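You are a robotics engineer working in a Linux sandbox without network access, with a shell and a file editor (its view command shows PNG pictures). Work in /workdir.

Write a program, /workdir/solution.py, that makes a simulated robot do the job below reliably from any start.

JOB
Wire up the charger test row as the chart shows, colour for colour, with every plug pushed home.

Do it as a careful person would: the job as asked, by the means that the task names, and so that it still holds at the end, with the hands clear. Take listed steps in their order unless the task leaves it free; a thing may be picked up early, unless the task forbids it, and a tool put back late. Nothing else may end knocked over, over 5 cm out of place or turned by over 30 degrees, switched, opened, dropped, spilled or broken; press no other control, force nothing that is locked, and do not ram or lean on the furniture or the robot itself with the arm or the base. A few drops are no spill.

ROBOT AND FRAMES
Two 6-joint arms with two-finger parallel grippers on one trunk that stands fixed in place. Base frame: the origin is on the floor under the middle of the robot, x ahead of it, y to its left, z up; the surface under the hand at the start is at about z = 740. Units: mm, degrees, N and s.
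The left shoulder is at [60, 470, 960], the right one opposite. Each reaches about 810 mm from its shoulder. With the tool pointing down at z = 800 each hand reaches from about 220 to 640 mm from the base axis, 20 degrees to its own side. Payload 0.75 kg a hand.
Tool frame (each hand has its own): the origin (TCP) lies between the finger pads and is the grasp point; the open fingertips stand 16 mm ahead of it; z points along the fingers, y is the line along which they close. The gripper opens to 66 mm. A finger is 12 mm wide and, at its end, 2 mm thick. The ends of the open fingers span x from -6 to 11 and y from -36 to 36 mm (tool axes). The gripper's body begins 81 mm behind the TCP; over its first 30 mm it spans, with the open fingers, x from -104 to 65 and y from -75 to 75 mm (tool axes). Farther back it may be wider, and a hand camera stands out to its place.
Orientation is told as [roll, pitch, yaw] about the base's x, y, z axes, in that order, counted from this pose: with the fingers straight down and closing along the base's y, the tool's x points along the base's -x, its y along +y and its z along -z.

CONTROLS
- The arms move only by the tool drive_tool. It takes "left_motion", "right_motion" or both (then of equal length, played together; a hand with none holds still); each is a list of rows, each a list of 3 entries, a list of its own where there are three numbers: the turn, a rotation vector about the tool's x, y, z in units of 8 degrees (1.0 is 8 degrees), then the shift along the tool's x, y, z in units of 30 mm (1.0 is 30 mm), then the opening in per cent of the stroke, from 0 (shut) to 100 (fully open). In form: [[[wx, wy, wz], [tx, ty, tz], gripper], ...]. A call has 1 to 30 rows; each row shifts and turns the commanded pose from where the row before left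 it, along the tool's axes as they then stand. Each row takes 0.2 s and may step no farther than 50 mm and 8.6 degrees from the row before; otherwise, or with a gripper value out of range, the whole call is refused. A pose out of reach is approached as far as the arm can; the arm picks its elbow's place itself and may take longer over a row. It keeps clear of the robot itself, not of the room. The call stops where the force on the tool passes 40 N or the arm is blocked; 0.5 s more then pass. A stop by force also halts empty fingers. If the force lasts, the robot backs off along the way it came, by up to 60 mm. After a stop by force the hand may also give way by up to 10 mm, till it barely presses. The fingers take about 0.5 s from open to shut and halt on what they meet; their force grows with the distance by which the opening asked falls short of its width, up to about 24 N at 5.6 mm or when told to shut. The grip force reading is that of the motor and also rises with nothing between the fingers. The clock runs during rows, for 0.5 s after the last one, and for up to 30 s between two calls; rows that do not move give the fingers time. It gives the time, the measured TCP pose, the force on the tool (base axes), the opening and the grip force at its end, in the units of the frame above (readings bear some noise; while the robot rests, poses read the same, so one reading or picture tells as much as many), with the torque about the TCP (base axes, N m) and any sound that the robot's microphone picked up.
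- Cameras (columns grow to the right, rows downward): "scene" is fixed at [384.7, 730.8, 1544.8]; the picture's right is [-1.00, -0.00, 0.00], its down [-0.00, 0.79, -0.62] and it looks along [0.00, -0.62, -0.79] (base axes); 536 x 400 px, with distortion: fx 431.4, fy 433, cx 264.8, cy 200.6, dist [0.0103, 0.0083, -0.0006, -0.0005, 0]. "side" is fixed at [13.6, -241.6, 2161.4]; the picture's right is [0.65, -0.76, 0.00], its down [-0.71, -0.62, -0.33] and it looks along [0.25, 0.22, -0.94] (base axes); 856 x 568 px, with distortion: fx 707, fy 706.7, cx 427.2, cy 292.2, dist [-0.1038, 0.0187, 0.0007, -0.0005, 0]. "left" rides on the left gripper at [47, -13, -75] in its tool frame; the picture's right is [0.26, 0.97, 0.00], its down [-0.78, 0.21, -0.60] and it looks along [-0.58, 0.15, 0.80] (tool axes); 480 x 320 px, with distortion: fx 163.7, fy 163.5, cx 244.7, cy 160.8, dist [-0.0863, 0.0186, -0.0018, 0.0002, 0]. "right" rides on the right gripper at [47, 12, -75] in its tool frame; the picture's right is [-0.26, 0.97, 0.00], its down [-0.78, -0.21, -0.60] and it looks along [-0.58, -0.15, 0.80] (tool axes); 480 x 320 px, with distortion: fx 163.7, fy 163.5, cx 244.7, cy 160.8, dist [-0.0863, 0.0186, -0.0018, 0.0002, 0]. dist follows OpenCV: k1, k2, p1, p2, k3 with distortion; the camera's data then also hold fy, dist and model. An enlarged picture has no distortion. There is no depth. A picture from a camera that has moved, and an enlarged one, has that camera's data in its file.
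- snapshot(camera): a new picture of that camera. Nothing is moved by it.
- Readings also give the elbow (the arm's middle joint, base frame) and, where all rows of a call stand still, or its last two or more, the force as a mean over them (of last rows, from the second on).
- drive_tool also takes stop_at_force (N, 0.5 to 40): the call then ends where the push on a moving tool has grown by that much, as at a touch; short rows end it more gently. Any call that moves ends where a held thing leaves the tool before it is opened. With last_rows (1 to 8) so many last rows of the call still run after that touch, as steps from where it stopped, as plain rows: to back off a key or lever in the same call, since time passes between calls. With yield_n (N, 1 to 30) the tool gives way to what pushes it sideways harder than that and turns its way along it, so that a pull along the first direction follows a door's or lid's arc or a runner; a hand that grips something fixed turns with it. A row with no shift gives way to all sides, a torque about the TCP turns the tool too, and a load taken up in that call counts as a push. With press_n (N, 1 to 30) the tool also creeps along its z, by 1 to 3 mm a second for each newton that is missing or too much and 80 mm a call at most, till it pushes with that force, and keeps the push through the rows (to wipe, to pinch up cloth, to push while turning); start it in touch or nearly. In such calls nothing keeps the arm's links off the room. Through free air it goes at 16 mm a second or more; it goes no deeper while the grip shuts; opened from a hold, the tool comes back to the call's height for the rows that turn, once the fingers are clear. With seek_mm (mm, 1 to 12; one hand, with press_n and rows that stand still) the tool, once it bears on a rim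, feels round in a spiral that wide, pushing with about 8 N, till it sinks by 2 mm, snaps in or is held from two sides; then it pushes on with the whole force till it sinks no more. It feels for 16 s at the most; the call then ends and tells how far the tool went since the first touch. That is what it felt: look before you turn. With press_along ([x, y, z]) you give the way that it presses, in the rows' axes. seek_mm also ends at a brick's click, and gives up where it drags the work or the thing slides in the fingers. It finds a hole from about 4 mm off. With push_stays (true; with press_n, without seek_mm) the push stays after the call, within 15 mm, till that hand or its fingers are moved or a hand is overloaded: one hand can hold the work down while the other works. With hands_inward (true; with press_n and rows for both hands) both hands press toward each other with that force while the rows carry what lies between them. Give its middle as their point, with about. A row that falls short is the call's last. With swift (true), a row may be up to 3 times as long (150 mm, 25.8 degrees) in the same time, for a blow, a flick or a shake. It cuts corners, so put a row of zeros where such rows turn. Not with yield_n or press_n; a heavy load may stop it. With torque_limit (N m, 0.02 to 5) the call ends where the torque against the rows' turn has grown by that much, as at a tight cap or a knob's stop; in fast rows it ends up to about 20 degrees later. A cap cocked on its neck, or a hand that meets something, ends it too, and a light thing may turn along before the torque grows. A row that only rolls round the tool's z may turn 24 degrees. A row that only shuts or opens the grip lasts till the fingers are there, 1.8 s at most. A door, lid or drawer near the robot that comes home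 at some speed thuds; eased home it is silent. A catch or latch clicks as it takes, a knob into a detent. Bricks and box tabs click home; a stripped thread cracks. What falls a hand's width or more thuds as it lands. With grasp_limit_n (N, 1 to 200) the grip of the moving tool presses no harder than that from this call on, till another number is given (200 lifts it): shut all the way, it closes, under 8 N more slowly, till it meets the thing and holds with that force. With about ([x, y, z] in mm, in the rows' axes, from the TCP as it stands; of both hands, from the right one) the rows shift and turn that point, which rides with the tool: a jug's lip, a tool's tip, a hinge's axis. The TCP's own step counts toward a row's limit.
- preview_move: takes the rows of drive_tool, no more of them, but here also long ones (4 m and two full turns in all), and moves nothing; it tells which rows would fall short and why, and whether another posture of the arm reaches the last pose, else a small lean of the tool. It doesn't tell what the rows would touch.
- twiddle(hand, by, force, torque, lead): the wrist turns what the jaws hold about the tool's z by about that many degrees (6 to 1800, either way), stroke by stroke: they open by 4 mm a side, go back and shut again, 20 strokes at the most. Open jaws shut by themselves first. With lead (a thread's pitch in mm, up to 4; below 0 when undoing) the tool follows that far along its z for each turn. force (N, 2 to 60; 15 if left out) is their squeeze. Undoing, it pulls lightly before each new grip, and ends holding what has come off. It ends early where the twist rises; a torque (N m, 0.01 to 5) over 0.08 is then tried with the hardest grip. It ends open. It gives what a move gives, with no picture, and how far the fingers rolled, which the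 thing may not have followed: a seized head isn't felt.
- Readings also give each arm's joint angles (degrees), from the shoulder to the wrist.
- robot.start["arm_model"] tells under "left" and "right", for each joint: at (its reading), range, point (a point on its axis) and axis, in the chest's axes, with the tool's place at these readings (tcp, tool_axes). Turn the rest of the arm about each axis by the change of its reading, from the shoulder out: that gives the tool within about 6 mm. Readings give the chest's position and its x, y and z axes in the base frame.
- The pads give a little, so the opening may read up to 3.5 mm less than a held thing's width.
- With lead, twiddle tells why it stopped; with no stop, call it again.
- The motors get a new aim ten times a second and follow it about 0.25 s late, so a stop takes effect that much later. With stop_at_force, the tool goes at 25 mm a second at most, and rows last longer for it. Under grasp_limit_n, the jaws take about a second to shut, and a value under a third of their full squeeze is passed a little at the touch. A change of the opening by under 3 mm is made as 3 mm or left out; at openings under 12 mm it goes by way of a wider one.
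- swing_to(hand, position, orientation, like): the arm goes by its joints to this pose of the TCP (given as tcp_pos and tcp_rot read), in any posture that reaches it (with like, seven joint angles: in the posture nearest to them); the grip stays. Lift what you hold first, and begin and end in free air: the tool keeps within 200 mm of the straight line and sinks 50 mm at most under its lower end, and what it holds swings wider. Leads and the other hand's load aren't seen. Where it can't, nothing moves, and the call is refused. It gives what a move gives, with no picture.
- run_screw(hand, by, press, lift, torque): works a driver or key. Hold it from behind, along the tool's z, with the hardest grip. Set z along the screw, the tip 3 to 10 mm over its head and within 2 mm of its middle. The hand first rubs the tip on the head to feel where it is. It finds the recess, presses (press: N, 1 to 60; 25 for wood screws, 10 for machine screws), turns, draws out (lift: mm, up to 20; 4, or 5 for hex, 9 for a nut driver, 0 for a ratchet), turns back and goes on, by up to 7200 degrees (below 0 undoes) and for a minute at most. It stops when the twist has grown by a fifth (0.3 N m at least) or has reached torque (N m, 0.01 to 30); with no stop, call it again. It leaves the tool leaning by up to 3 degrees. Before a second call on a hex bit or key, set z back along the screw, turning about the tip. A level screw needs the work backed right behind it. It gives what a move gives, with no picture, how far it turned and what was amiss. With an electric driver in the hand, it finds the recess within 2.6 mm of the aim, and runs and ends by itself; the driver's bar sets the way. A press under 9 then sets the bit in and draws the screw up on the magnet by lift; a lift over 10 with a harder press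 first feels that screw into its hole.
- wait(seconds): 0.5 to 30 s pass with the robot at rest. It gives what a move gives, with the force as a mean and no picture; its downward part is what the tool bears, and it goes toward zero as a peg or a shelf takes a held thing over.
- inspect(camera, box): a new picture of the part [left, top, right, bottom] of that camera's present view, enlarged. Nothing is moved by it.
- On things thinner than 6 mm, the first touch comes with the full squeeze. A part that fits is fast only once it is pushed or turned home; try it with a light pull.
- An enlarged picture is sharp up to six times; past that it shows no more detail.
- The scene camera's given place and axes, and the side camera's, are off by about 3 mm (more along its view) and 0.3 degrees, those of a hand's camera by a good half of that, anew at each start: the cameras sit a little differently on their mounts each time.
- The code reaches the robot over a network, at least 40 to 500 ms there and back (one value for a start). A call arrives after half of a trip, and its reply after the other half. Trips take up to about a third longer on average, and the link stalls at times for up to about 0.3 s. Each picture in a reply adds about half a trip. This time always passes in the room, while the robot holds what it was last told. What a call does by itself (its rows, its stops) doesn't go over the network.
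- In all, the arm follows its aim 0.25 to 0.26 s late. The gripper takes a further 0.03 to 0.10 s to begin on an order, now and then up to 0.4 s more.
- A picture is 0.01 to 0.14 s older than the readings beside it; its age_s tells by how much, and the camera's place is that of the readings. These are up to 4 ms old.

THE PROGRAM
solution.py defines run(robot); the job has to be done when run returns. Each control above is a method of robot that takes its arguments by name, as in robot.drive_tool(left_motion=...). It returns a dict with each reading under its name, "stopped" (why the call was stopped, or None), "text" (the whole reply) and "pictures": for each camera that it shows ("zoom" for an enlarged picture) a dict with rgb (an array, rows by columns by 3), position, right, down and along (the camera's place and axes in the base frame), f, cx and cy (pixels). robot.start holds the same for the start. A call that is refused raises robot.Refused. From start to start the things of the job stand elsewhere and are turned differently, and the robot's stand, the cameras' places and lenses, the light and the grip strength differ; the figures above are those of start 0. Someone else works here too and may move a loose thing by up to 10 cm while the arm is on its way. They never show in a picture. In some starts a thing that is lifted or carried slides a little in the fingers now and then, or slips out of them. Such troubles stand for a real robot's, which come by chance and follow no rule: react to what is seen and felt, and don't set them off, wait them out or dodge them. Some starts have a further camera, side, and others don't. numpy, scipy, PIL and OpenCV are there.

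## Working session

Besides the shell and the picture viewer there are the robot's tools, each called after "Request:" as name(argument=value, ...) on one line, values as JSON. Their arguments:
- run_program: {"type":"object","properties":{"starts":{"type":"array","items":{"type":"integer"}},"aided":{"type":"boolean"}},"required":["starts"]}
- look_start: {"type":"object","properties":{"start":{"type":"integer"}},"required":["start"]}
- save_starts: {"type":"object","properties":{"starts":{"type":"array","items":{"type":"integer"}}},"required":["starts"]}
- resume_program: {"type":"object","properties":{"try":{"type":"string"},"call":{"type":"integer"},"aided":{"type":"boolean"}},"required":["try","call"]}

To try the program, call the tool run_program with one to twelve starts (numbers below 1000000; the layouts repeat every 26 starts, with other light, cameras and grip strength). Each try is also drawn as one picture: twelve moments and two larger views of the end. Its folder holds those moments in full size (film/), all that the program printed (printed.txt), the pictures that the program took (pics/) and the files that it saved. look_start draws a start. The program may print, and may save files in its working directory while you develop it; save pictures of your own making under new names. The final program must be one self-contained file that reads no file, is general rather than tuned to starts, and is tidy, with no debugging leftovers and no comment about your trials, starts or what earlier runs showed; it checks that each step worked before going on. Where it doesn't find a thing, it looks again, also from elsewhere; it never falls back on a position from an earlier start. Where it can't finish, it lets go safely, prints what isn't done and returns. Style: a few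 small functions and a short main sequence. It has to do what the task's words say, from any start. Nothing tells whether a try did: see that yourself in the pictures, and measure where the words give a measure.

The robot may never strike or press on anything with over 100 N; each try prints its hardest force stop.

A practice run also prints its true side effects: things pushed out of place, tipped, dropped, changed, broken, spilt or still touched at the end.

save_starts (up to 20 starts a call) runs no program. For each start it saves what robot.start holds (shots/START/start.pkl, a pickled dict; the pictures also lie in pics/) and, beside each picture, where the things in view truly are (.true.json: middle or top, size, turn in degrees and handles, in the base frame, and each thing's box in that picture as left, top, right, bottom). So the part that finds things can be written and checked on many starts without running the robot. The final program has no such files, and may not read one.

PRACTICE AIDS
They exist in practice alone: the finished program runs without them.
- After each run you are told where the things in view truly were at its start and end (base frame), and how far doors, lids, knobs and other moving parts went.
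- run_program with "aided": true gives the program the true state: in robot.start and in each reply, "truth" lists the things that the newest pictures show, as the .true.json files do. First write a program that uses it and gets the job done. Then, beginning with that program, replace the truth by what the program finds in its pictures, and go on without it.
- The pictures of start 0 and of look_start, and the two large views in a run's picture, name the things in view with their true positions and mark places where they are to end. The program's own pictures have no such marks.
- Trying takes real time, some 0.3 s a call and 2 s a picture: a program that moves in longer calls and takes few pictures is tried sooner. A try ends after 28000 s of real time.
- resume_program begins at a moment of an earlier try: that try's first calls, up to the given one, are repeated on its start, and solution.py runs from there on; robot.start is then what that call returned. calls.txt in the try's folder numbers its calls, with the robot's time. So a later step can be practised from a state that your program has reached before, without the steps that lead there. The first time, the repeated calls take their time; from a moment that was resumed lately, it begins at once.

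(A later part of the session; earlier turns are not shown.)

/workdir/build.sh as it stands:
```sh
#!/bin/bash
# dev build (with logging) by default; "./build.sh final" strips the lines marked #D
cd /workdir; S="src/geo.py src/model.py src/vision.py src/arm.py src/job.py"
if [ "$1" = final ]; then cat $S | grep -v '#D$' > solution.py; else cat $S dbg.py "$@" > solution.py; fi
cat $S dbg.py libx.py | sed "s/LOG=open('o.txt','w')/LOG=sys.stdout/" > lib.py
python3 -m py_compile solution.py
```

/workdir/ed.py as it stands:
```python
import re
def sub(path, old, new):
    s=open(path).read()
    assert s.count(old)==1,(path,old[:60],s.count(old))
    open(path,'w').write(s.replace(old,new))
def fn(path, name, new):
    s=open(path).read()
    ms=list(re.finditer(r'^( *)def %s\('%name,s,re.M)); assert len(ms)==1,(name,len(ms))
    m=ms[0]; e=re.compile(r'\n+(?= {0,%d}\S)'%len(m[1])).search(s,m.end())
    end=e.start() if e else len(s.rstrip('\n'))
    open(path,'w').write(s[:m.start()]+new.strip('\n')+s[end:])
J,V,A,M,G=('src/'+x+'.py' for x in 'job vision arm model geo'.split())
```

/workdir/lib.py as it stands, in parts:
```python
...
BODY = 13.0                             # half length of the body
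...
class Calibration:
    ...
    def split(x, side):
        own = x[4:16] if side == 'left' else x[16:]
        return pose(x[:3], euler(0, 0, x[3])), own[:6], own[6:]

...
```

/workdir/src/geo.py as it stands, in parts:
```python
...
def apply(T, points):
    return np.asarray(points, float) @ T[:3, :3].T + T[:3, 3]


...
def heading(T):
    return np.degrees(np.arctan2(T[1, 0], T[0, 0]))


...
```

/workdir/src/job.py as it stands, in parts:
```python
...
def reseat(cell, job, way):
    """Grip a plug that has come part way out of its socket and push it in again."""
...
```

```bash
cd /workdir && sed -n 720,1080p src/job.py
```

```text
    arm.calibration.centre(arm, sighted[:3, 3])
    return upright(arm.camera @ sighted, colour), True


def grasp(cell, way, colour, plug):
    """Come down around a plug, as a last look shows it, and grip it. Gives the glide and the hold."""
    arm, opening = cell.use(way.arm), jaws(colour, way.held)
    dive(way, unrolled(plug), opening)
    view = arm.look(plug[:3, 3], 3.5)
    seen = sight_plug(view, colour, [(plug, -2), *resting_poses(plug, colour, view.pose[:3, 3])], 3, least=3)
    if seen is None or abs(wrapped(roll_of(seen) - roll_of(plug), period(colour))) > 30:
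        raise Setback('the plug is not as it was')
    pitch = -np.degrees(np.arcsin(seen[2, 0]))
    goals = [pose(seen[:3, 3], euler(0, share * pitch, heading(seen))) @ inverse(way.held) for share in (1, 0.5, 0)]
    goal = next((T for T in goals if cell.effort(arm, T, opening, margin=2) < 3.5), goals[-1])
    glide = Glide(arm, 10 * Z, goal, 15 * Z)
    if lower(glide) > 6:
        raise Setback('something is under the fingers')
    arm.close()
    return glide, inverse(arm.tool) @ seen


def pick(cell, job, way):
    """Take a plug up from the bench or out of a socket. Gives its pose in the fingers, and whether that is sure."""
    colour, socket, plug, _ = job
    neighbours = cell.bench.neighbours(colour, plug) if may_tug(cell, job) else ()
    cell.fumbles[socket] += 1
    cell.visited[colour].append(plug[:3, 3])
    _, held = grasp(cell, way, colour, plug)
    cell.bench.disturb(colour, plug[:3, 3])
    if is_in_socket(plug):
        cell.wired.discard(socket)
        way.arm.shift(-22 * unit(plug[:3, 0] * [1, 1, 0]), pace=5)
    held, sure = lift(way.arm, held, colour, neighbours)
    cell.fumbles[socket] = 0
    return held, sure


def is_askew(held, wanted):
    step = between(wanted, held)
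    return abs(twist(held)) > 7 or abs(np.degrees(step[4])) > 12 or tilt_of(held) > 43 or step[2] < -2.8


def settle(arm, held, wanted, colour, spot):
    """Press a plug that is askew in the fingers flat on the bench under a light grip, and take it firmly again."""
    log('  settle', pp(spot), 'twist', twist(held), 'step', between(wanted, held) * [1, 1, 1, 57, 57, 57])  #D
    goal = spot @ inverse(wanted)
    glide = Glide(arm, 10 * Z, raised(goal, max(0, -underside(goal @ held, colour))), 12 * Z)
    lower(glide)
    arm.set_grip(0, force=4)
    try:
        for force in (4, 7, 10, 13):
            glide.press(-force * Z)
            if apply(arm.tool, 10 * Z)[2] < apply(goal, 10 * Z)[2]:
                break
    finally:
        arm.set_grip(0)
    tool = arm.tool
    return lift(arm, inverse(tool) @ lying(*(tool @ held)[:2, 3], heading(spot)), colour)[0]


def let_go(arm, opening):
    """Take the strain off the hand, open it and lift it away."""
    arm.relax()
    arm.set_grip(min(66, opening))
    back = -20 * arm.tool[:3, 2]
    arm.shift(back, back + 45 * Z)


def lay_down(cell, job, arm, held):
    goal = staging_pose(cell, job._replace(plug=rolled(unrolled(arm.tool @ held), roll_of(job.plug))), arm, held)
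    log('  lay down', pp(goal @ held), 'twist', twist(held))  #D
    lower(Glide(arm, held[:3, 3], goal, 14 * Z), give=1.5)
    let_go(arm, jaws(job.colour, held))
    view = arm.look((goal @ held)[:3, 3], 1.6, balance=True)
    cell.note(view)
    show(view, 'laid_' + job.colour)  #D


def hoist(cell, job, arm, held):
    """Lift a lead by its held plug till it hangs free of all others, and lay it straight on top of them."""
    colour, plugs = job.colour, cell.bench.plugs(job.colour)
    end = plugs[0][:3, 3] if plugs else cell.bench.lost_end(colour, job.plug[:3, 3])
    cell.bench.cells[cell.bench.own(colour)] = BARE
    for arc in (peeling(arm, held, colour, end), paying_out(arm, held, colour, job.hoist.spot)):
        arm.move(*(arm.posture(T) for cost, T in arc if cost < np.inf), pace=25)
        log('  hoisted', pp(arm.tool @ held), arm.force); film(cell)  #D
    cell.on_top = True


def turn_over(cell, job, way):
    """Take a plug that lies on its side by the neck and lay it flat."""
    cell.fumbles[job.socket] += 1
    _, held = grasp(cell, way, job.colour, job.plug)
    cell.bench.disturb(job.colour, job.plug[:3, 3])
    log('  opening', way.arm.opening); show(way.arm.look(job.plug[:3, 3], 3), 'pinch')  #D
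    if not 0.3 < way.arm.opening < 8:
        raise Setback('the fingers have not got the neck')
    way.arm.shift(30 * Z)
    cell.fumbles[job.socket] = 0
    cell.turns[job.socket] = np.sign(twist(way.held))
    lay_down(cell, job, way.arm, upright(held, job.colour))


def tug(cell, job, end, point):
    """Draw a lead's end to an open place by its cord, taking that near a point. False if no piece of it is free."""
    colour = job.colour
    cell.tugs[job.socket] += 1
    known = cell.bench.own(colour)
    way, piece = tugging_way(cell, colour, point, known)
    if way.kind:
        look_closely(cell, way, piece)
        way, piece = tugging_way(cell, colour, piece[:3, 3], known)
    if not way.kind:
        log('  no tug')  #D
        return False
    arm, shift = cell.use(way.arm), tug_shift(cell, job, way, piece, end)
    log('  tug', colour, pp(piece), way.arm.side, way.cost, 'by', shift); showmap(cell)  #D
    cell.visited[colour].append(piece[:3, 3])
    arm.grip = PINCH
    lower(Glide(arm, 10 * Z, raised(piece, -2.5) @ inverse(way.held), 24 * Z), give=0)
    arm.set_grip(0)
    log('  opening', arm.opening); show(arm.look(piece[:3, 3], 3), 'pinch')  #D
    cell.bench.disturb(colour, end)
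    if not 0.3 < arm.opening < 4.5:
        raise Setback('the fingers have not got one cord')
    arm.shift(20 * Z, shift + 20 * Z, shift + 10 * Z)
    let_go(arm, PINCH)
    cell.fumbles[job.socket] = 0
    overlook(cell, np.r_[trailed(piece[:3, 3], piece[None, :3, 3] + shift, end)[0, :2], 0], 1.7)
    return True


def feed(glide, roll, advance, gain=0.4):
    """One step toward the socket, on a ramp from below that keeps the socket in the camera's sight."""
    error = glide.error
    error = error + euler(roll, 0, 0) @ Z * np.interp(error[0] + advance, (-16, -5), (5, 0))
    glide.step(np.r_[advance, -error[1:]], gain)
    log('    g', glide.error, glide.push, glide.arm.force)  #D


def line_up(arm, held, colour, socket, roll, offset):
    """Bring the tip up to the socket, going by a picture of both. Gives the glide and the hold."""
    goal, lean = pose(socket + offset - TIP * X, euler(roll, 0, 0)), roll + twist(held)
    glide = Glide(arm, apply(held, TIP * X), goal @ inverse(held), euler(lean, 0, 0) @ [-28, 0, -5])
    for _ in range(12):
        feed(glide, lean, 3, gain=0.7)
        if glide.error[0] > -17:
            break
    view, seen = sight_held(arm, colour, held, 1.5)
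    if seen is None: log('  unseen')  #D
    seen = held if seen is None else seen
    if misfit(seen, colour, arm.opening) > 4 or not 10 < tilt_of(seen) < 48:
        show(view, 'badheld_' + colour, plug=view.plug)  #D
        raise Setback('the plug has shifted in the fingers')
    view.hide(apply(inverse(arm.camera) @ seen, corners(-half_size(colour), half_size(colour))), 2)
    outline = partial(row_outline, around=socket, radius=9)
    fit = fit_edges(view, outline, view.pose, spread(1.2, 0.05), (15, 10, 6, 3, 3), 0.2)
    shift = (fit.pose @ inverse(view.pose)) if fit.found >= 7 else np.eye(4)
    log('  socket', fit.found, round(fit.share, 2), apply(shift, socket) - socket)  #D
    view.pose = fit.pose; show(view, 'socket_' + colour, row=True, plug=view.plug)  #D
    glide.point, glide.target = apply(seen, TIP * X), apply(inverse(shift), socket + offset)
    return glide, seen


def enter(glide, lean):
    """Centre the tip before the socket and feed it in until it meets resistance. True if that is inside."""
    for step in range(22):
        depth, off = glide.error[0], np.linalg.norm(glide.error[1:])
        if depth > -3.2 and off < 0.3 + 0.04 * step:
            break
        feed(glide, lean, np.interp(depth, (-7, -4, -2, 0), (2.2, 1.2, 0, -1)))
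    free = glide.lead
    for _ in range(7):
        feed(glide, lean, 1.5)
        if glide.error[0] > 2.5:
            break
    glide.lead = free
    if glide.error[0] > -3:
        glide.press(6 * X)
    log('  entered', glide.error)  #D
    return glide.error[0] > 2.5


def press_home(glide):
    """Push straight on, ever harder, till the plug is heard to snap in. Shoulder and elbow take turns at the end.
    False if the tip turns out to be caught on the socket's rim."""
    snaps = glide.arm.sounds.count('snap')
    for force, resting in zip((12, 16, 20, 23, 25, 27, 29, 31, 33, 35), (None,) * 4 + (1, 2) * 3):
        if glide.arm.sounds.count('snap') > snaps or glide.error[0] > 18:
            break
        if glide.error[0] < (2 if force < 20 else 4.3):
            return False
        with suppress(Setback):
            glide.press(force * X, resting)
    return True


def reseat(cell, job, way):
    """Grip a plug that has come part way out of its socket and push it in again."""
    glide, held = grasp(cell, way, job.colour, job.plug)
    glide.point, glide.target, glide.lead = apply(held, TIP * X), np.array(job.socket), np.zeros(3)
    press_home(glide)
    log('RESEATED', job.colour, job.socket)  #D
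    let_go(way.arm, jaws(job.colour) - 2)


def insert(cell, job, arm, held):
    """Carry a held plug to its socket and push it home. Gives its last pose in the fingers."""
    colour, socket, _, _ = job
    cost, roll = best_roll(cell, arm, held, colour, socket)
    log('  insert cost', cost, 'roll', roll)  #D
    if cost == np.inf:
        raise Setback('no way to the socket with this hold')
    arm.travel(arm.above(arm.posture(pose(socket - (TIP + 28) * X, euler(roll, 0, 0)) @ inverse(held))), pace=25)
    cell.calibration.update(arm, arm.look())
    snaps, offsets, pushes = cell.heard('snap'), [0 * Z, Z, -Z, Y, -Y], 0
    for _ in range(6):
        glide, seen = line_up(arm, held, colour, socket, roll, offsets[0])
        askew, held = np.degrees(np.linalg.norm(between(held, seen)[3:])), seen
        if askew < 5:
            offsets = offsets[1:] + offsets[:1]
            with suppress(Setback):
                if enter(glide, roll + twist(held)):
                    pushes += press_home(glide)
        if cell.heard('snap') > snaps:
            cell.wired.add(socket)
            log('HOME', colour, socket)  #D
            return held
        arm.relax()
        arm.shift(-(12 + max(0, glide.error[0])) * X, pace=4)
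        if pushes == 2:
            break
    cell.tries[socket, arm] += 1
    log('  FAILED')  #D
    return held


def carry(cell, job, way):
    """Take a plug to its socket if the way and the grasp allow it, else lay it down where it is handier."""
    arm, colour, plug = way.arm, job.colour, job.plug
    held, sure = pick(cell, job, way)
    try:
        if way.kind == 'insert' and abs(twist(held)) < 50 and (not sure or is_askew(held, hold(way.tilt))):
            spot = lying(min(plug[0, 3], -45), plug[1, 3], heading(plug))
            held = settle(arm, held, hold(way.tilt), colour, spot)
        if job.hoist:
            hoist(cell, job, arm, held)
        if way.kind == 'insert' and misfit(held, colour, arm.opening) < 2:
            held = insert(cell, job, arm, held)
    except Setback:
        log('  SETBACK', sys.exc_info()[1])  #D
        if arm.opening < 7:
            raise
    if job.socket in cell.wired:
        let_go(arm, jaws(colour) - 2)
    else:
        lay_down(cell, job, arm, held)


def prepare_spot(cell, job, way):
    """Look afresh at where the plug is likely to be laid down."""
    held = upright(rolled(way.held, roll_of(job.plug)), job.colour)
    for _ in range(3):
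        spot = (staging_pose(cell, job, way.arm, held) @ held)[:3, 3] * [1, 1, 0]
        if cell.bench.stale[cell.bench.within(spot, 35)].mean() < 0.2:
            break
        overlook(cell, spot, 1.7)


def look_for(cell, job):
    """Search the bench and the socket for a plug that is not on the map, and draw its lead out if it doesn't show."""
    survey(cell, job.colour)
    if not cell.bench.plugs(job.colour):
        cell.tries[job.socket] += 1 if cell.bench.traced(job.colour).any() else 6
        end = cell.bench.lost_end(job.colour, np.mean(CHART[job.colour], axis=0))
        if not check_socket(cell, job.colour, job.socket):
            tug(cell, job, end, end)


def work_on(cell, job):
    """Bring a plug one step nearer to being home in its socket."""
    colour, socket, plug, _ = job
    log('JOB', colour, socket, plug is not None and pp(plug), job.hoist and ('HOIST', job.hoist.arm.side, pp(job.hoist.spot)), 'try', cell.tries[socket], 't', max(a.reply['time'] for a in cell.arms), 'call', REC['n'])  #D
    if plug is None:
        return look_for(cell, job)
    plug = plug if is_in_socket(plug) else examine(cell, job)
    if plug is None:
        return
    job = job._replace(plug=plug)
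    way = plan(cell, job)
    log('  plan', way.kind, way.arm and way.arm.side, round(way.cost, 2), way.kind and (way.tilt, round(twist(way.held))), 'lies', rpyof(job.plug)[0], 'clutter', round(100 * cell.bench.clutter(colour, job.plug)), round(100 * cell.bench.cover(colour, job.plug)))  #D
    cell.tries[socket] += 1
    if is_in_socket(plug):
        cell.wired.add(socket)      # so that it is checked again, whatever happens now
        cell.reseats[socket] += not job.hoist
        if way.kind and not job.hoist and cell.reseats[socket] % 3 and plug[0, 0] > 0.96:
            return reseat(cell, job, way)
    elif not way.kind or may_tug(cell, job) and is_buried(cell, job):
        if tug(cell, job, plug[:3, 3], apply(plug, -55 * X)):
            return
    if way.kind in ('stage', 'turn') and not job.hoist:
        prepare_spot(cell, job, way)
    if way.kind:
        (turn_over if way.kind == 'turn' else carry)(cell, job, way)


def attempt(cell, step, *arguments):
    """Do a step. If it goes wrong, free the hand and give None."""
    try:
        return step(cell, *arguments)
    except Setback:
        log('  SETBACK outer', sys.exc_info()[1])  #D
        for _ in range(2 * bool(cell.active)):
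            with suppress(Setback):
                return let_go(cell.active, cell.active.opening + 10)


def wire_up(cell):
    """Work until a last look finds nothing left to do. The row is also checked whenever a plug is heard to pop out."""
    checked, pops = False, 0
    for _ in range(160):
        job = fresh_job(cell) if cell.heard('pop') == pops else None
        if job:
            checked = False
            attempt(cell, work_on, job)
        elif checked and cell.heard('pop') == pops:
            break
        else:
            pops = cell.heard('pop')
            checked = attempt(cell, check_row)
        rec_save()  #D
        if time.time() - T0 > 4500: break  #D


def stand_back(cell):
    for arm in cell.arms:
        cell.active = arm
        attempt(cell, lambda _: arm.park())
    cell.active = None


def report(cell):
    for colour in LEADS:
        if cell.open_sockets(colour):
            print(f'Not done: {len(cell.open_sockets(colour))} plug(s) of the {colour} lead are not home.')


def run(robot):
    record(robot)  #D
    cell = Cell(robot)
    if get_bearings(cell, robot):
        survey(cell)
        showmap(cell)  #D
        wire_up(cell)
        stand_back(cell)
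    report(cell)
    log('END', len(cell.wired), {c: cell.open_sockets(c) for c in LEADS if cell.open_sockets(c)}, 'real', time.time() - T0)  #D
    final_pictures(robot, cell); rec_save()  #D
```

```bash
cd /workdir && cat g1.py; ls runs | tail -30; grep -h CHECK runs/036_start42/o.txt | tail -20
```

```text
import sys,re,glob,numpy as np,collections
H=collections.defaultdict(list)
for f in sorted(glob.glob(sys.argv[1]+'/o.txt')):
    h={}
    for l in open(f):
        m=re.match(r'CHECK (\w+) \(0.0, ([-\d.]+).*\) (\d+) ([\d.]+) \[(.*?)\] \[(.*?)\]',l)
        if m and int(m[3])>15 and float(m[4])>.45: h.setdefault((m[1],int(float(m[2]))),[]).append(float(m[5].split()[0]))
    for k,v in h.items(): H[k].append(v[0] if len(sys.argv)>2 else v[-1])
for k,v in H.items(): print(f'{k[0]:7}{k[1]:5}',' '.join('%5.1f'%x for x in v))
034_start25
034_start58
034_start78
034_start79
034_start80
034_start81
035_start22
035_start26
035_start28
035_start30
035_start31
035_start32
035_start34
035_start35
035_start36
035_start38
035_start48
035_start58
036_start39
036_start41
036_start42
036_start43
036_start44
036_start45
036_start47
036_start49
036_start50
036_start51
036_start66
036_start72
CHECK blue (0.0, -139.5, 33.9) 55 0.98 [ 0.11 -0.41 -1.31] [ 1.7 -0.7 -0.4]
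CHECK white (0.0, -179.5, 33.9) 47 0.84 [ 0.07 -1.05 -0.63] [ 0.8  0.6 -0.5]
CHECK orange (0.0, -219.5, 33.9) 48 0.86 [-2.3   2.08 -1.13] [ -2.9   0.4 -12.7]
CHECK orange (0.0, -219.5, 33.9) 53 0.85 [-2.29  2.52 -1.54] [  0.3  -0.5 -11.6]
CHECK green (0.0, -292.0, 29.9) 55 1.0 [-0.53  0.06  1.01] [-5.9  0.2  0.1]
CHECK orange (0.0, -346.0, 68.0) 53 0.95 [ 0.29 -0.01 -0.79] [-1.8 -0.1 -0.7]
CHECK green (0.0, -292.0, 29.9) 53 0.98 [-0.53  0.09  0.99] [-5.8 -0.2  0. ]
CHECK orange (0.0, -346.0, 68.0) 53 0.95 [ 0.36 -0.06 -0.87] [-1.3  0.1 -0.8]
CHECK black (0.0, -99.5, 33.9) 52 0.98 [-0.07 -0.35 -0.95] [3.  0.8 1.2]
CHECK blue (0.0, -139.5, 33.9) 55 0.98 [-0.03 -0.33 -0.99] [ 2.7 -0.8 -0.2]
CHECK white (0.0, -179.5, 33.9) 48 0.86 [-0.05 -1.01 -0.59] [ 1.2 -0.  -0.5]
CHECK orange (0.0, -219.5, 33.9) 49 0.88 [-1.19  1.37 -1.08] [  0.5   0.1 -10. ]
CHECK yellow (0.0, 27.0, 29.9) 51 0.96 [-0.28  0.38  0.15] [ 4.5 -0.1 -0.2]
CHECK white (0.0, -27.0, 68.0) 47 0.84 [-0.   -0.3  -0.24] [ 1.2  0.3 -0.2]
CHECK red (0.0, 219.5, 33.9) 51 1.0 [ 0.28  1.13 -0.53] [1.7 1.9 1.8]
CHECK yellow (0.0, 179.5, 33.9) 48 0.94 [-0.8   0.17 -0.07] [1.1 0.2 1.8]
CHECK green (0.0, 139.5, 33.9) 51 1.0 [-0.73 -0.08  0.87] [7.2 2.8 1.8]
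CHECK black (0.0, 99.5, 33.9) 50 1.0 [ 0.3   0.34 -0.77] [-1.3  2.  -0.5]
CHECK red (0.0, 346.0, 29.9) 51 0.96 [-0.05 -0.14 -0.61] [ 1.2 -0.6  1.3]
CHECK blue (0.0, 292.0, 68.0) 55 0.98 [ 0.13 -0.52 -0.47] [-3.   0.5  0.1]
```

```bash
cd /workdir && cat > g2.py <<'E'
import sys,re,glob,numpy as np,collections
H=collections.defaultdict(list)
for pat in sys.argv[1:]:
  for f in sorted(glob.glob(pat+'/o.txt')):
    h={}
    for l in open(f):
        m=re.match(r'CHECK (\w+) \(0.0, ([-\d.]+).*\) (\d+) ([\d.]+) \[(.*?)\] \[(.*?)\]',l)
        if m and int(m[3])>15 and float(m[4])>.45:
            d=[float(x) for x in m[5].split()]; r=[float(x) for x in m[6].split()]
            H[(m[1],int(float(m[2])))].append((d[0],r[1],r[2],f.split('/')[1]))
for k,v in H.items():
    a=np.array([x[:3] for x in v])
    ok=a[:,0]>-0.9
    print(f'{k[0]:7}{k[1]:5} n={len(v)} pitch sd {a[ok,1].std():.1f} max {abs(a[ok,1]).max():.1f}  yaw sd {a[ok,2].std():.1f} max {abs(a[ok,2]).max():.1f} | odd:',[(x[3],x[0],x[1],x[2]) for x in v if abs(x[2])>4 or abs(x[1])>5])
E
python3 g2.py 'runs/035*' 'runs/036*'
```

```text
green   -292 n=32 pitch sd 0.4 max 1.3  yaw sd 0.5 max 1.6 | odd: []
orange  -346 n=37 pitch sd 4.5 max 19.3  yaw sd 1.2 max 4.5 | odd: [('035_start58', 0.39, -18.6, 2.6), ('035_start58', 0.59, -19.3, 2.4), ('036_start43', -1.83, 0.1, -10.9), ('036_start43', -2.06, 1.5, -11.0), ('036_start43', -1.15, 0.3, -6.0), ('036_start45', -0.59, -0.6, -4.5)]
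black    -99 n=35 pitch sd 1.1 max 3.4  yaw sd 1.0 max 3.0 | odd: []
blue    -139 n=32 pitch sd 1.0 max 2.5  yaw sd 0.5 max 1.7 | odd: []
white   -179 n=35 pitch sd 0.6 max 1.6  yaw sd 0.5 max 1.5 | odd: [('036_start51', -0.94, 0.4, -8.2), ('036_start51', -1.05, 0.1, -8.5)]
orange  -219 n=39 pitch sd 0.8 max 2.1  yaw sd 1.2 max 5.6 | odd: [('036_start42', -1.38, -17.1, -14.0), ('036_start42', -1.9, -0.2, -15.3), ('036_start42', -2.3, 0.4, -12.7), ('036_start42', -2.29, -0.5, -11.6), ('036_start42', -1.19, 0.1, -10.0), ('036_start45', -1.01, -1.2, -5.9), ('036_start45', -0.78, 0.3, -5.6)]
yellow    27 n=38 pitch sd 0.9 max 2.2  yaw sd 1.6 max 4.2 | odd: [('035_start38', -0.34, -2.2, -4.2)]
white    -27 n=34 pitch sd 0.5 max 2.0  yaw sd 0.5 max 1.5 | odd: []
red      219 n=41 pitch sd 0.7 max 2.8  yaw sd 1.1 max 5.7 | odd: [('035_start31', -0.36, 0.7, 5.7), ('035_start58', -0.24, 1.7, 4.8), ('035_start58', -0.24, 1.6, 4.5)]
yellow   179 n=38 pitch sd 0.6 max 1.8  yaw sd 0.7 max 2.5 | odd: []
green    139 n=34 pitch sd 0.7 max 2.8  yaw sd 1.0 max 3.1 | odd: []
black     99 n=36 pitch sd 1.0 max 3.1  yaw sd 1.0 max 2.9 | odd: []
red      346 n=39 pitch sd 0.5 max 3.1  yaw sd 1.0 max 3.8 | odd: []
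blue     292 n=32 pitch sd 0.3 max 1.0  yaw sd 0.7 max 1.9 | odd: []
```

```bash
cd /workdir && cat src/arm.py; sed -n 1,183p src/model.py | head -80
```

```text
# ---------------------------------------------------------------- the robot

class Calibration:
    """A Kalman filter over the row's place and, for each arm, its joint offsets and camera mount."""

    def __init__(self):
        self.restart(pose(), 0)

    def restart(self, row, doubt):
        arm = np.r_[0.6, 0.6, 0.8, 2.0, 1.5, 2.0, [1.7] * 3, np.radians([0.2] * 3)]
        self.x = np.r_[row[:3, 3], heading(row), np.zeros(24)]
        self.P = np.diag(np.r_[doubt, doubt, 2, doubt / 10, arm, arm] ** 2)

    @staticmethod
    def split(x, side):
        own = x[4:16] if side == 'left' else x[16:]
        return pose(x[:3], euler(0, 0, x[3])), own[:6], own[6:]

    def camera(self, arm, view, x):
        row, offsets, mount = self.split(x, arm.side)
        error = arm.chain.forward(arm.joints + offsets) @ inverse(arm.chain.forward(arm.joints))
        return inverse(row) @ moved(error @ view.told, mount)

    def update(self, arm, view, span=0.0):
        """Fit the row in a view of this arm's camera, and learn from the fit if it is sound."""
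        guess = view.pose
        A = np.transpose([between(guess, self.camera(arm, view, self.x + 0.001 * e)) / 0.001 for e in np.eye(28)])
        S = A @ self.P @ A.T + spread(0.5, 0.15)
        reach = max(3.0, view.f / 60)
        fit = fit_edges(view, row_outline, guess, S, np.r_[reach, np.geomspace(reach, 2, 5)], 0.6,
                        start=swing_search(view, guess, span) if span else None)
        step = between(guess, fit.pose)
        weight = np.linalg.inv(S)
        if fit.found < 20 or fit.share < 0.4 or step @ weight @ step > 30:
            return None
        gain = self.P @ A.T @ weight
        self.x = self.x + gain @ step
        self.P = self.P - gain @ (S - fit.covariance) @ gain.T + 1e-4 * np.diag(np.diag(self.P))
        view.pose = fit.pose
        return fit

    def centre(self, arm, point):
        """Learn that a point given in the camera's axes lies midway between the fingers."""
        def aside(x):
            return apply(moved(arm.mount, self.split(x, arm.side)[2]), point)[1]

        A = np.array([(aside(self.x + 0.001 * e) - aside(self.x)) / 0.001 for e in np.eye(28)])
        gain = self.P @ A / (A @ self.P @ A + 0.4)
        self.x, self.P = self.x - gain * aside(self.x), self.P - np.outer(gain, A @ self.P)


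class Setback(Exception):
    """A step that did not work. The hand lets go and the step is planned anew."""


class Arm:
    """One arm with its camera. Poses are true ones in the row's frame unless they are called read."""
    PLAY = np.array([0.15, 0.85, 0.5, 0.25, 0.25, 0.2])       # half the friction dead band of each joint
    STIFFNESS = np.array([3.4, 3.8, 5.0, 2.0, 2.0, 2.0])      # N m a degree
    SAFE = 112.0                                              # a height of the TCP that clears everything

    def __init__(self, robot, side, calibration):
        self.robot, self.side, self.calibration = robot, side, calibration
        self.chain = Chain(robot.start, side)
        self.sounds = ''
        self.note(robot.start)
        self.aim, self.grip = self.read, 66.0
        self.lens = robot.start['pictures'][side]
        view = View(self.lens)
        self.gains = view.gains
        self.mount = inverse(self.chain.forward(self.chain.start)) @ view.told

    def note(self, reply):
        self.reply = reply
        self.read = pose(reply[self.side + '_tcp_pos'], euler(*reply[self.side + '_tcp_rot']) @ FINGERS_DOWN)
        self.joints = np.array(reply[self.side + '_joint angles'])[Chain.JOINTS]
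        self.opening = reply[self.side + '_opening']
        self.force = np.array(reply[self.side + '_ft_force'])
        self.listen(reply)

    def listen(self, reply):
        self.sounds += reply.get('heard') or ''
        if reply.get('heard'): log('  HEARD', reply['heard'], self.side, reply.get('time'))  #D

    @property
    def errors(self):
        return self.calibration.split(self.calibration.x, self.side)

    @property
    def tool(self):
        row, offsets, _ = self.errors
        error = self.chain.forward(self.joints + offsets) @ inverse(self.chain.forward(self.joints))
        return inverse(row) @ error @ self.read

    @property
    def camera(self):
        """The camera's pose in the tool's frame."""
        return moved(self.mount, self.errors[2])

    def solve(self, T):
        """The joint readings for a pose, or None where it is beyond the arm or near a singularity."""
        row, offsets, _ = self.errors
        q = self.chain.solve(row @ T)
        return q - offsets if q is not None and self.chain.allows(q - offsets) else None

    def strain(self, T):
        """0 for an easy posture, more toward the limits."""
        q = self.solve(T)
        if q is None:
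            return np.inf
        limits = np.maximum(0, np.maximum(self.chain.limits[:, 0] - q, q - self.chain.limits[:, 1]) + 14).sum() / 8
        return limits + max(0, 55 - q[2], q[2] - 135) / 14 + max(0, 25 - q[4]) / 8

    def winds(self, A, B):
        """Whether the hand would go the long way round between two poses, winding up a cord that it holds."""
        start, end = self.solve(A), self.solve(B)
        return start is not None and end is not None and abs(self.chain.swing(start, end)) > 0.95 * np.pi

    def drive(self, reads, pace=45.0, **options):
        """Play read poses in rows of at most pace mm. Raises a Setback if something stops the hand."""
        rows, aims = [], [self.aim]
        for T in reads:
            start, whole = aims[-1], between(aims[-1], T)
            count = int(max(np.linalg.norm(whole[:3]) / pace, np.degrees(np.linalg.norm(whole[3:])) / 8.4)) + 1
            aims += [moved(start, whole * (i + 1) / count) for i in range(count)]
        for a, b in zip(aims, aims[1:]):
            step = between(a, b)
            rows.append([(np.degrees(step[3:]) / 8).tolist(), (step[:3] / 30).tolist(), self.grip / 0.66])
        for i in range(0, len(rows), 30):
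            self.note(self.robot.drive_tool(**{self.side + '_motion': rows[i:i + 30]}, **options))
            if self.reply['stopped']:
                self.aim = self.read
                log('STOP', self.side, self.reply['stopped'], self.tool[:3, 3])  #D
                raise Setback(self.reply['stopped'])
            if 'reach' in self.reply['text']: log('SHORT', [l[l.index('reach') - 80:][:200] for l in self.reply['text'].split('\n') if 'reach' in l])  #D
        self.aim = aims[-1]
        rec_drive(self)  #D
        if np.linalg.norm(self.force) > 36.5:
            self.ease()

    def ease(self):
        """Back off a little from the force limit, at which the robot drops its aim without a word."""
        self.drive([moved(self.aim, 0.12 * between(self.aim, self.read))])
        log('  EASED', self.force)  #D
        if np.linalg.norm(self.force) < 17:
            self.aim = self.read

    def relax(self):
        self.drive([self.read], pace=10)

    def move(self, *postures, pace=40.0):
        """Go through joint angles on straight lines, as far as the arm's reach allows that."""
        qs = [self.chain.solve(self.aim)]
        for q in postures:
            qs += self.chain.line(qs[-1], q, pace)
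        self.drive([self.chain.forward(q) for q in qs[1:] + qs[-1:]])
        for _ in range(3):      # far out, the arm rises slowly
            if distance(self.read[:3, 3], self.aim[:3, 3]) > 20:
                log('  lagging', self.aim[:3, 3] - self.read[:3, 3])  #D
                self.drive([self.aim] * 4)
        read = self.chain.solve(self.read)
        self.aim = self.chain.forward(read + np.clip(qs[-1] - read, -1.3 * self.PLAY, 1.3 * self.PLAY))
        if distance(self.read[:3, 3], self.chain.forward(qs[-1])[:3, 3]) > 30:
            raise Setback('the hand is held back')

    def shifted(self, q, shift):
        """The posture that shifts the tool from another: without a turn where the arm can do that."""
        shift = self.errors[0][:3, :3] @ shift
        straight = self.chain.solve(pose(shift) @ self.chain.forward(q))
        sound = straight is not None and self.chain.allows(straight) and abs(straight - q).max() < 45
        return straight if sound else self.chain.shifted(q, shift)

    def shift(self, *shifts, pace=15.0):
        """Go through shifts that all count from where the tool is."""
        self.move(*(self.shifted(self.chain.solve(self.read), shift) for shift in shifts), pace=pace)

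    def posture(self, T):
        q = self.solve(T)
        if q is None:
            raise Setback('out of reach')
        return q

    def above(self, q):
        return self.shifted(q, max(0, self.SAFE + BENCH_HEIGHT - self.chain.forward(q)[2, 3]) * Z)

    def travel(self, q, pace=40.0):
        """Go to a posture, over the top unless it is close by."""
        goal = self.chain.forward(q)
        if distance(self.read[:2, 3], goal[:2, 3]) < 25 and np.linalg.norm(between(self.read, goal)[3:]) < 0.5:
            self.move(q, pace=pace / 2)
        else:
            self.move(self.above(self.chain.solve(self.read)), self.above(q), q, pace=pace)

    def park(self):
        beside = pose([330, 440 if self.side == 'left' else -440, BENCH_HEIGHT + 240], FINGERS_DOWN)
        self.travel(self.posture(inverse(self.errors[0]) @ beside))

    def set_grip(self, opening, force=200):
        self.grip = float(opening)
        self.drive([self.aim] * 4, grasp_limit_n=force)

    def close(self):
        """Shut the fingers with the strain taken off the hand, and go on if their jolt stops the call."""
        self.relax()
        try:
            self.set_grip(0)
        except Setback:
            self.set_grip(0)

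    def look(self, point=None, zoom=1.0, balance=False):
        """A picture, enlarged around a point of the row's frame, with the fingers masked."""
        size = np.array(self.lens['rgb'].shape[1::-1])
        middle = size / 2
        if point is not None:
            local = apply(inverse(self.tool @ self.camera), point)
            ray = local[:2] / max(local[2], 1)
            k1, k2 = self.lens['dist'][:2]
            r2 = min(ray @ ray, 4)
            middle = self.lens['f'] * ray * (1 + k1 * r2 + k2 * r2 ** 2) + [self.lens['cx'], self.lens['cy']]
        half = size / zoom / 2
        middle = np.clip(middle, half, size - half)
        box = [int(round(v)) for v in np.r_[middle - half, middle + half]]
        reply = self.robot.inspect(camera=self.side, box=box)
        self.listen(reply)
        view = View(reply['pictures']['zoom'], self.gains, balance)
        self.gains = view.gains
        view.pose = self.calibration.camera(self, view, self.calibration.x)
        for part in fingers(self.opening):
            view.hide(apply(inverse(self.camera), part), view.f / 160)
        return view


class Glide:
    """Fine moves of a point of the tool. The wrist rests, while each of the three big joints
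    is aimed past its friction, whose share is learnt from step to step."""

    def __init__(self, arm, point, goal, offset):
        """Start with the point at an offset from where the goal pose has it."""
        self.arm, self.point = arm, point
        self.lead, self.way = np.zeros(3), np.zeros(3)
        self.target, self.joints = apply(goal, point), arm.posture(goal)
        arm.travel(arm.chain.shifted(self.joints, arm.errors[0][:3, :3] @ offset, point), pace=30)

    @property
    def error(self):
        return apply(self.arm.tool, self.point) - self.target

    @property
    def slopes(self):
        return self.arm.errors[0][:3, :3].T @ self.arm.chain.slopes(self.arm.joints, self.point)

    @property
    def push(self):
        """How far the aim leads the point beyond what friction needs, in mm."""
        return self.slopes[:, :3] @ self.lead

    def reading(self):
        return (self.arm.chain.solve(self.arm.read)[:3] + self.arm.joints[:3]) / 2

    def aim_at(self, goal, pace, bend=0.0):
        aim = np.r_[goal + self.lead + self.way * Arm.PLAY[:3], self.joints[3:]] + bend
        self.arm.drive([self.arm.chain.forward(aim)], pace)

    def step(self, shift, gain=0.4):
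        wanted = np.linalg.solve(self.slopes[:, :3], shift)
        self.way = np.where(abs(wanted) > 0.03, np.sign(wanted), self.way)
        goal = self.reading() + wanted
        self.aim_at(goal, max(1.5, np.linalg.norm(shift) / 2))
        self.lead = np.clip(self.lead + gain * (goal - self.reading()), -4, 4)

    def press(self, force, resting=None):
        """Bend every joint so far that the point, which must bear on something, pushes with a force in N.
        A resting joint leaves part of its load to its friction, which keeps the force reading low."""
        self.way = np.sign(np.linalg.solve(self.slopes[:, :3], force)) * np.where(np.arange(3) == resting, -0.4, 1)
        self.aim_at(self.reading(), 10, np.degrees(force @ self.slopes) / 1000 / Arm.STIFFNESS)
        log('    p', force, self.error, self.arm.force, self.arm.opening)  #D


# ---------------------------------------------------------------- the things of the job
# Everything is placed in the row's frame: the origin is on the bench under the middle
# of the front faces, x runs into the boxes, y to the left and z up.

PITCH = 159.5
STATIONS = (2 * PITCH, 0.0, -2 * PITCH)
SUPPLY, METER = PITCH, -PITCH
STATION_SIZE = (70.6, 53.2, 80.1)       # depth, half width, height
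CASE_SIZE = (86.0, 90.3, 78.1)
BOXES = [(np.array([0, y - w, 0]), np.array([d, y + w, h]))
         for ys, (d, w, h) in ((STATIONS, STATION_SIZE), ((SUPPLY, METER), CASE_SIZE)) for y in ys]
BENCH_HEIGHT = 740.0
EDGE = -305.0                           # the x of the bench's front edge
STAND = (np.array([-400.0, -900, 800]), np.array([181.0, 900, 832]))      # the robot's own slab, base frame


def station_dc(number):
    return 0.0, STATIONS[number - 1] + 27, 29.9


def station_usb(number):
    return 0.0, STATIONS[number - 1] - 27, 68.0


def case_socket(middle, place):
    return 0.0, middle + 100 - 40 * place, 33.9


CHART = {
    'red': (station_dc(1), case_socket(SUPPLY, 1)),
    'yellow': (case_socket(SUPPLY, 2), station_dc(2)),
    'green': (case_socket(SUPPLY, 3), station_dc(3)),
    'black': (case_socket(SUPPLY, 4), case_socket(METER, 1)),
    'blue': (station_usb(1), case_socket(METER, 2)),
    'white': (station_usb(2), case_socket(METER, 3)),
    'orange': (case_socket(METER, 4), station_usb(3)),
}
USB = ('blue', 'white', 'orange')
LONG = ('green', 'blue')

# A plug's frame: the origin in the middle of its body, x toward the tip.
BODY = 13.0                             # half length of the body
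TIP, NECK = 23.0, -21.5                 # where it ends, and where it can be held behind the body
CORD = 2.2                              # a cord's radius


def half_size(colour):
    return np.array([BODY, 9.0 if colour in USB else 6.0, 6.0])


def period(colour):
    """The roll after which a plug looks the same."""
    return 180 if colour in USB else 90


def lead_length(colour):
    return distance(*CHART[colour]) + 195


def seated(socket, roll=0.0):
    """The pose of a plug that is home."""
    return pose(socket - BODY * X, euler(roll, 0, 0))


TONES = {name: np.array(rgb, float) for name, rgb in {
    'wood': (190, 165, 120), 'shade': (112, 96, 68), 'grain': (165, 125, 95), 'hole': (60, 50, 40),
    'grey': (125, 135, 150), 'cream': (200, 195, 180),
    'red': (190, 66, 60), 'yellow': (216, 188, 52), 'green': (62, 142, 78), 'black': (48, 47, 46),
    'blue': (58, 98, 178), 'white': (215, 215, 213), 'orange': (228, 124, 55)}.items()}
LEADS = list(CHART)

# The hand in tool axes, as convex parts. A finger's y counts outward from its pad.
FINGER = [np.array([(s * x, y, z) for s in (1, -1) for x, y, z in part], float) for part in (
    [(6.2, 0.8, 16.3), (6.2, 2.8, 16.3), (6, 2.5, -48), (12.5, 22, -14), (12, 20, -48)],
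    [(12.5, 10, -20), (12.5, 20, -14), (12.5, 29, -15), (12.5, 36, -21), (12.5, 37, -32), (12.5, 5, -48)],
    [(12, 5, -40), (12, 36, -34), (14, 6, -68), (14, 40, -68)])]
HOUSING = [corners(low, high) for low, high in (
    ((-28, -75, -111), (28, 75, -81)), ((-104, -30, -130), (65, 30, -81)), ((20, -30, -90), (60, 30, -68)))]
```

```bash
cd /workdir && grep -n -E 'CHECK orange \(0.0, -346|HOME orange|RESEATED|HEARD.*pop|LOST' runs/035_start58/o.txt; ls runs/035_start58/d*survey* | tail -12
```

```text
210:HOME orange (0.0, -219.5, 33.9)
255:HOME orange (0.0, -346.0, 68.0)
1721:LOST red (0.0, 219.5, 33.9) -2.0
1741:CHECK orange (0.0, -346.0, 68.0) 38 0.68 [-0.8  -0.24 -1.26] [ 1.9  0.9 -0.1]
1761:RESEATED red (0.0, 219.5, 33.9)
1773:LOST yellow (0.0, 179.5, 33.9) -1.3
1789:CHECK orange (0.0, -346.0, 68.0) 47 0.82 [ 0.39 -0.52 -3.29] [  2.5 -18.6   2.6]
1807:RESEATED yellow (0.0, 179.5, 33.9)
1832:CHECK orange (0.0, -346.0, 68.0) 48 0.84 [ 0.59 -0.57 -3.57] [  2.4 -19.3   2.4]
runs/035_start58/d426_survey.jpg
runs/035_start58/d428_survey.jpg
runs/035_start58/d429_survey.jpg
runs/035_start58/d430_survey.jpg
runs/035_start58/d431_survey.jpg
runs/035_start58/d432_survey.jpg
runs/035_start58/d433_survey.jpg
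runs/035_start58/d435_survey.jpg
runs/035_start58/d436_survey.jpg
runs/035_start58/d437_survey.jpg
runs/035_start58/d438_survey.jpg
runs/035_start58/d439_survey.jpg
```

```bash
cd /workdir && grep -n -E 'HOME|RESEATED|HEARD|LOST|JOB|tug|CHECK orange \(0.0, -219' runs/036_start42/o.txt | cut -c1-170 | tail -60
```

```text
324:JOB red (0.0, 219.5, 33.9) [-102.8  128.2    6. ] [  0.   0. -20.] None try 1 t 545.2 call 345
362:  HEARD snap left 595.2
364:HOME red (0.0, 219.5, 33.9)
369:JOB red (0.0, 346.0, 29.9) [-142.8  412.8    6. ] [ 0.  0. 60.] None try 0 t 604.9 call 392
407:  HEARD snap left 652.5
409:HOME red (0.0, 346.0, 29.9)
442:JOB yellow (0.0, 179.5, 33.9) [-140.2  -59.2    6. ] [ 0.  0. 90.] ('HOIST', 'right', '[-150.   262.6    6. ] [ 0.  0. 90.]') try 0 t 710.2 call 467
485:  HEARD snap right 781.6
487:HOME yellow (0.0, 179.5, 33.9)
491:JOB yellow (0.0, 27.0, 29.9) False None try 0 t 792.0 call 517
498:JOB yellow (0.0, 27.0, 29.9) [-158.2  -66.8    6. ] [  0.   0. -80.] None try 0 t 807.7 call 525
532:  HEARD snap right 854.1
534:HOME yellow (0.0, 27.0, 29.9)
573:JOB white (0.0, -179.5, 33.9) [-162.8   84.2    6. ] [   0.    0. -110.] ('HOIST', 'right', '[ -61.6 -305.4    6. ] [  0.   0. -70.]') try 0 t 928.3 call 601
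577:  tug white [-128.2  177.8    2.2] [ 0.  0. 66.] left 1.2387839490092998 by [-60.   103.92   0.  ]
625:JOB white (0.0, -27.0, 68.0) [-191.2  182.2    6. ] [  0.   0. -80.] ('HOIST', 'right', '[-178.4   25.4    6. ] [  0.   0. 110.]') try 0 t 1028.3 call 658
678:JOB white (0.0, -27.0, 68.0) [-117.8    0.8    6. ] [ 0.  0. 90.] None try 1 t 1152.5 call 722
750:  HEARD snap right 1243.4
752:HOME white (0.0, -27.0, 68.0)
761:JOB white (0.0, -179.5, 33.9) [ -84.8 -285.8    6. ] [  0.   0. -70.] None try 1 t 1266.5 call 809
806:  HEARD snap right 1324.5
808:HOME white (0.0, -179.5, 33.9)
845:JOB green (0.0, 139.5, 33.9) [-131.2 -321.8    6. ] [   0.    0. -100.] ('HOIST', 'right', '[-135.   201.5    6. ] [ 0.  0. 90.]') try 0 t 1393.2 call 897
849:  tug green [-123.8 -269.2    2.2] [ 0.  0. 84.] right 0.5048332164684931 by [-31.06 115.91   0.  ]
857:  HEARD pop right 1414.6
866:LOST orange (0.0, -346.0, 68.0) False
871:CHECK orange (0.0, -219.5, 33.9) 52 0.84 [-1.38  2.78 -2.92] [ -6.4 -17.1 -14. ]
874:CHECK orange (0.0, -219.5, 33.9) 53 0.85 [-1.9   3.75 -1.5 ] [  1.5  -0.2 -15.3]
875:LOST orange (0.0, -219.5, 33.9) -1.9
887:LOST yellow (0.0, 179.5, 33.9) -1.4
892:JOB yellow (0.0, 179.5, 33.9) [-14.4 179.3  34.5] [19.6  0.5  2.6] None try 1 t 1447.8 call 931
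912:RESEATED yellow (0.0, 179.5, 33.9)
913:JOB orange (0.0, -219.5, 33.9) [ -14.9 -215.8   32.4] [  1.5  -0.2 -15.3] None try 1 t 1483.9 call 955
931:RESEATED orange (0.0, -219.5, 33.9)
938:JOB orange (0.0, -346.0, 68.0) [-204.8 -274.2    6. ] [  0.   0. -80.] None try 1 t 1525.1 call 984
963:JOB orange (0.0, -346.0, 68.0) [-182.2 -287.8    6. ] [  0.   0. -70.] None try 2 t 1562.6 call 1011
1002:  HEARD snap right 1615.6
1004:HOME orange (0.0, -346.0, 68.0)
1037:JOB green (0.0, 139.5, 33.9) [-164.2 -212.2    6. ] [   0.    0. -120.] ('HOIST', 'right', '[-57.1 192.1   6. ] [ 0.  0. 80.]') try 1 t 1680.8 call 1089
1081:  HEARD snap right 1771.1
1083:HOME green (0.0, 139.5, 33.9)
1087:JOB green (0.0, -292.0, 29.9) False None try 0 t 1780.8 call 1144
1094:JOB green (0.0, -292.0, 29.9) [-161.2 -399.8    6. ] [  0.   0. -90.] None try 0 t 1789.0 call 1150
1133:  HEARD snap right 1840.3
1135:HOME green (0.0, -292.0, 29.9)
1170:JOB blue (0.0, -139.5, 33.9) [-195.8 -374.8    6. ] [  0.   0. -80.] None try 0 t 1910.0 call 1234
1220:JOB blue (0.0, -139.5, 33.9) [-203.2 -369.8    6. ] [  0.   0. -70.] None try 1 t 2008.4 call 1294
1266:JOB blue (0.0, -139.5, 33.9) [-158.2 -323.2    6. ] [  0.   0. -50.] None try 2 t 2099.6 call 1350
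1311:  HEARD snap right 2156.1
1313:HOME blue (0.0, -139.5, 33.9)
1324:JOB blue (0.0, 292.0, 68.0) [-251.2  260.2    6. ] [  0.   0. 100.] None try 0 t 2181.6 call 1412
1348:JOB blue (0.0, 292.0, 68.0) [-157.8  240.8    6. ] [ 0.  0. 30.] None try 1 t 2225.1 call 1441
1391:  HEARD snap left 2286.1
1393:HOME blue (0.0, 292.0, 68.0)
1413:CHECK orange (0.0, -219.5, 33.9) 48 0.86 [-2.3   2.08 -1.13] [ -2.9   0.4 -12.7]
1416:CHECK orange (0.0, -219.5, 33.9) 53 0.85 [-2.29  2.52 -1.54] [  0.3  -0.5 -11.6]
1417:LOST orange (0.0, -219.5, 33.9) -2.3
1422:JOB orange (0.0, -219.5, 33.9) [ -15.3 -217.    32.4] [  0.3  -0.5 -11.6] None try 2 t 2310.9 call 1502
1445:RESEATED orange (0.0, -219.5, 33.9)
1455:CHECK orange (0.0, -219.5, 33.9) 49 0.88 [-1.19  1.37 -1.08] [  0.5   0.1 -10. ]
```

```bash
cd /workdir && rm -rf old/src_036 && cp -r src old/src_036 && python3 - <<'E'
from ed import *
fn(J,'is_home','''def is_straight(cell, socket, plug):
    """Whether a plug in a socket is square to its box. A slant that a refit has not cured is less likely to be real."""
    return abs(heading(plug)) < 6.5 + 1.5 * cell.reseats[socket]


def is_home(cell, socket, plug):
    """Whether a plug's body sits against its box. A gap that a firm push has not closed is less likely to be real."""
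    least = -0.9 - 0.5 * min(cell.reseats[socket], 2)
    return plug is not None and apply(plug, BODY * X)[0] > least and is_straight(cell, socket, plug)
''')
sub(J,'''        cell.wired.add(socket)      # so that it is checked again, whatever happens now
        cell.reseats[socket] += not job.hoist
        if way.kind and not job.hoist and cell.reseats[socket] % 3 and plug[0, 0] > 0.96:
            return reseat(cell, job, way)
''','''        cell.wired.add(socket)      # so that it is checked again, whatever happens now
        square = is_straight(cell, socket, plug) and plug[0, 0] > 0.96
        cell.reseats[socket] += not job.hoist
        if way.kind and not job.hoist and cell.reseats[socket] % 3 and square:
            return reseat(cell, job, way)
''')
E
grep -n -A12 'def is_straight' src/job.py; ./build.sh; grep -n 'def heading' -A3 src/geo.py
```

```text
644:def is_straight(cell, socket, plug):
645-    """Whether a plug in a socket is square to its box. A slant that a refit has not cured is less likely to be real."""
646-    return abs(heading(plug)) < 6.5 + 1.5 * cell.reseats[socket]
647-
648-
649-def is_home(cell, socket, plug):
650-    """Whether a plug's body sits against its box. A gap that a firm push has not closed is less likely to be real."""
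651-    least = -0.9 - 0.5 * min(cell.reseats[socket], 2)
652-    return plug is not None and apply(plug, BODY * X)[0] > least and is_straight(cell, socket, plug)
653-
654-
655-def check_socket(cell, colour, socket):
656-    """Look closely at a socket and note whether its plug is home, only part way in or gone. False if it is gone."""
69:def heading(T):
70-    return np.degrees(np.arctan2(T[1, 0], T[0, 0]))
71-
72-
```

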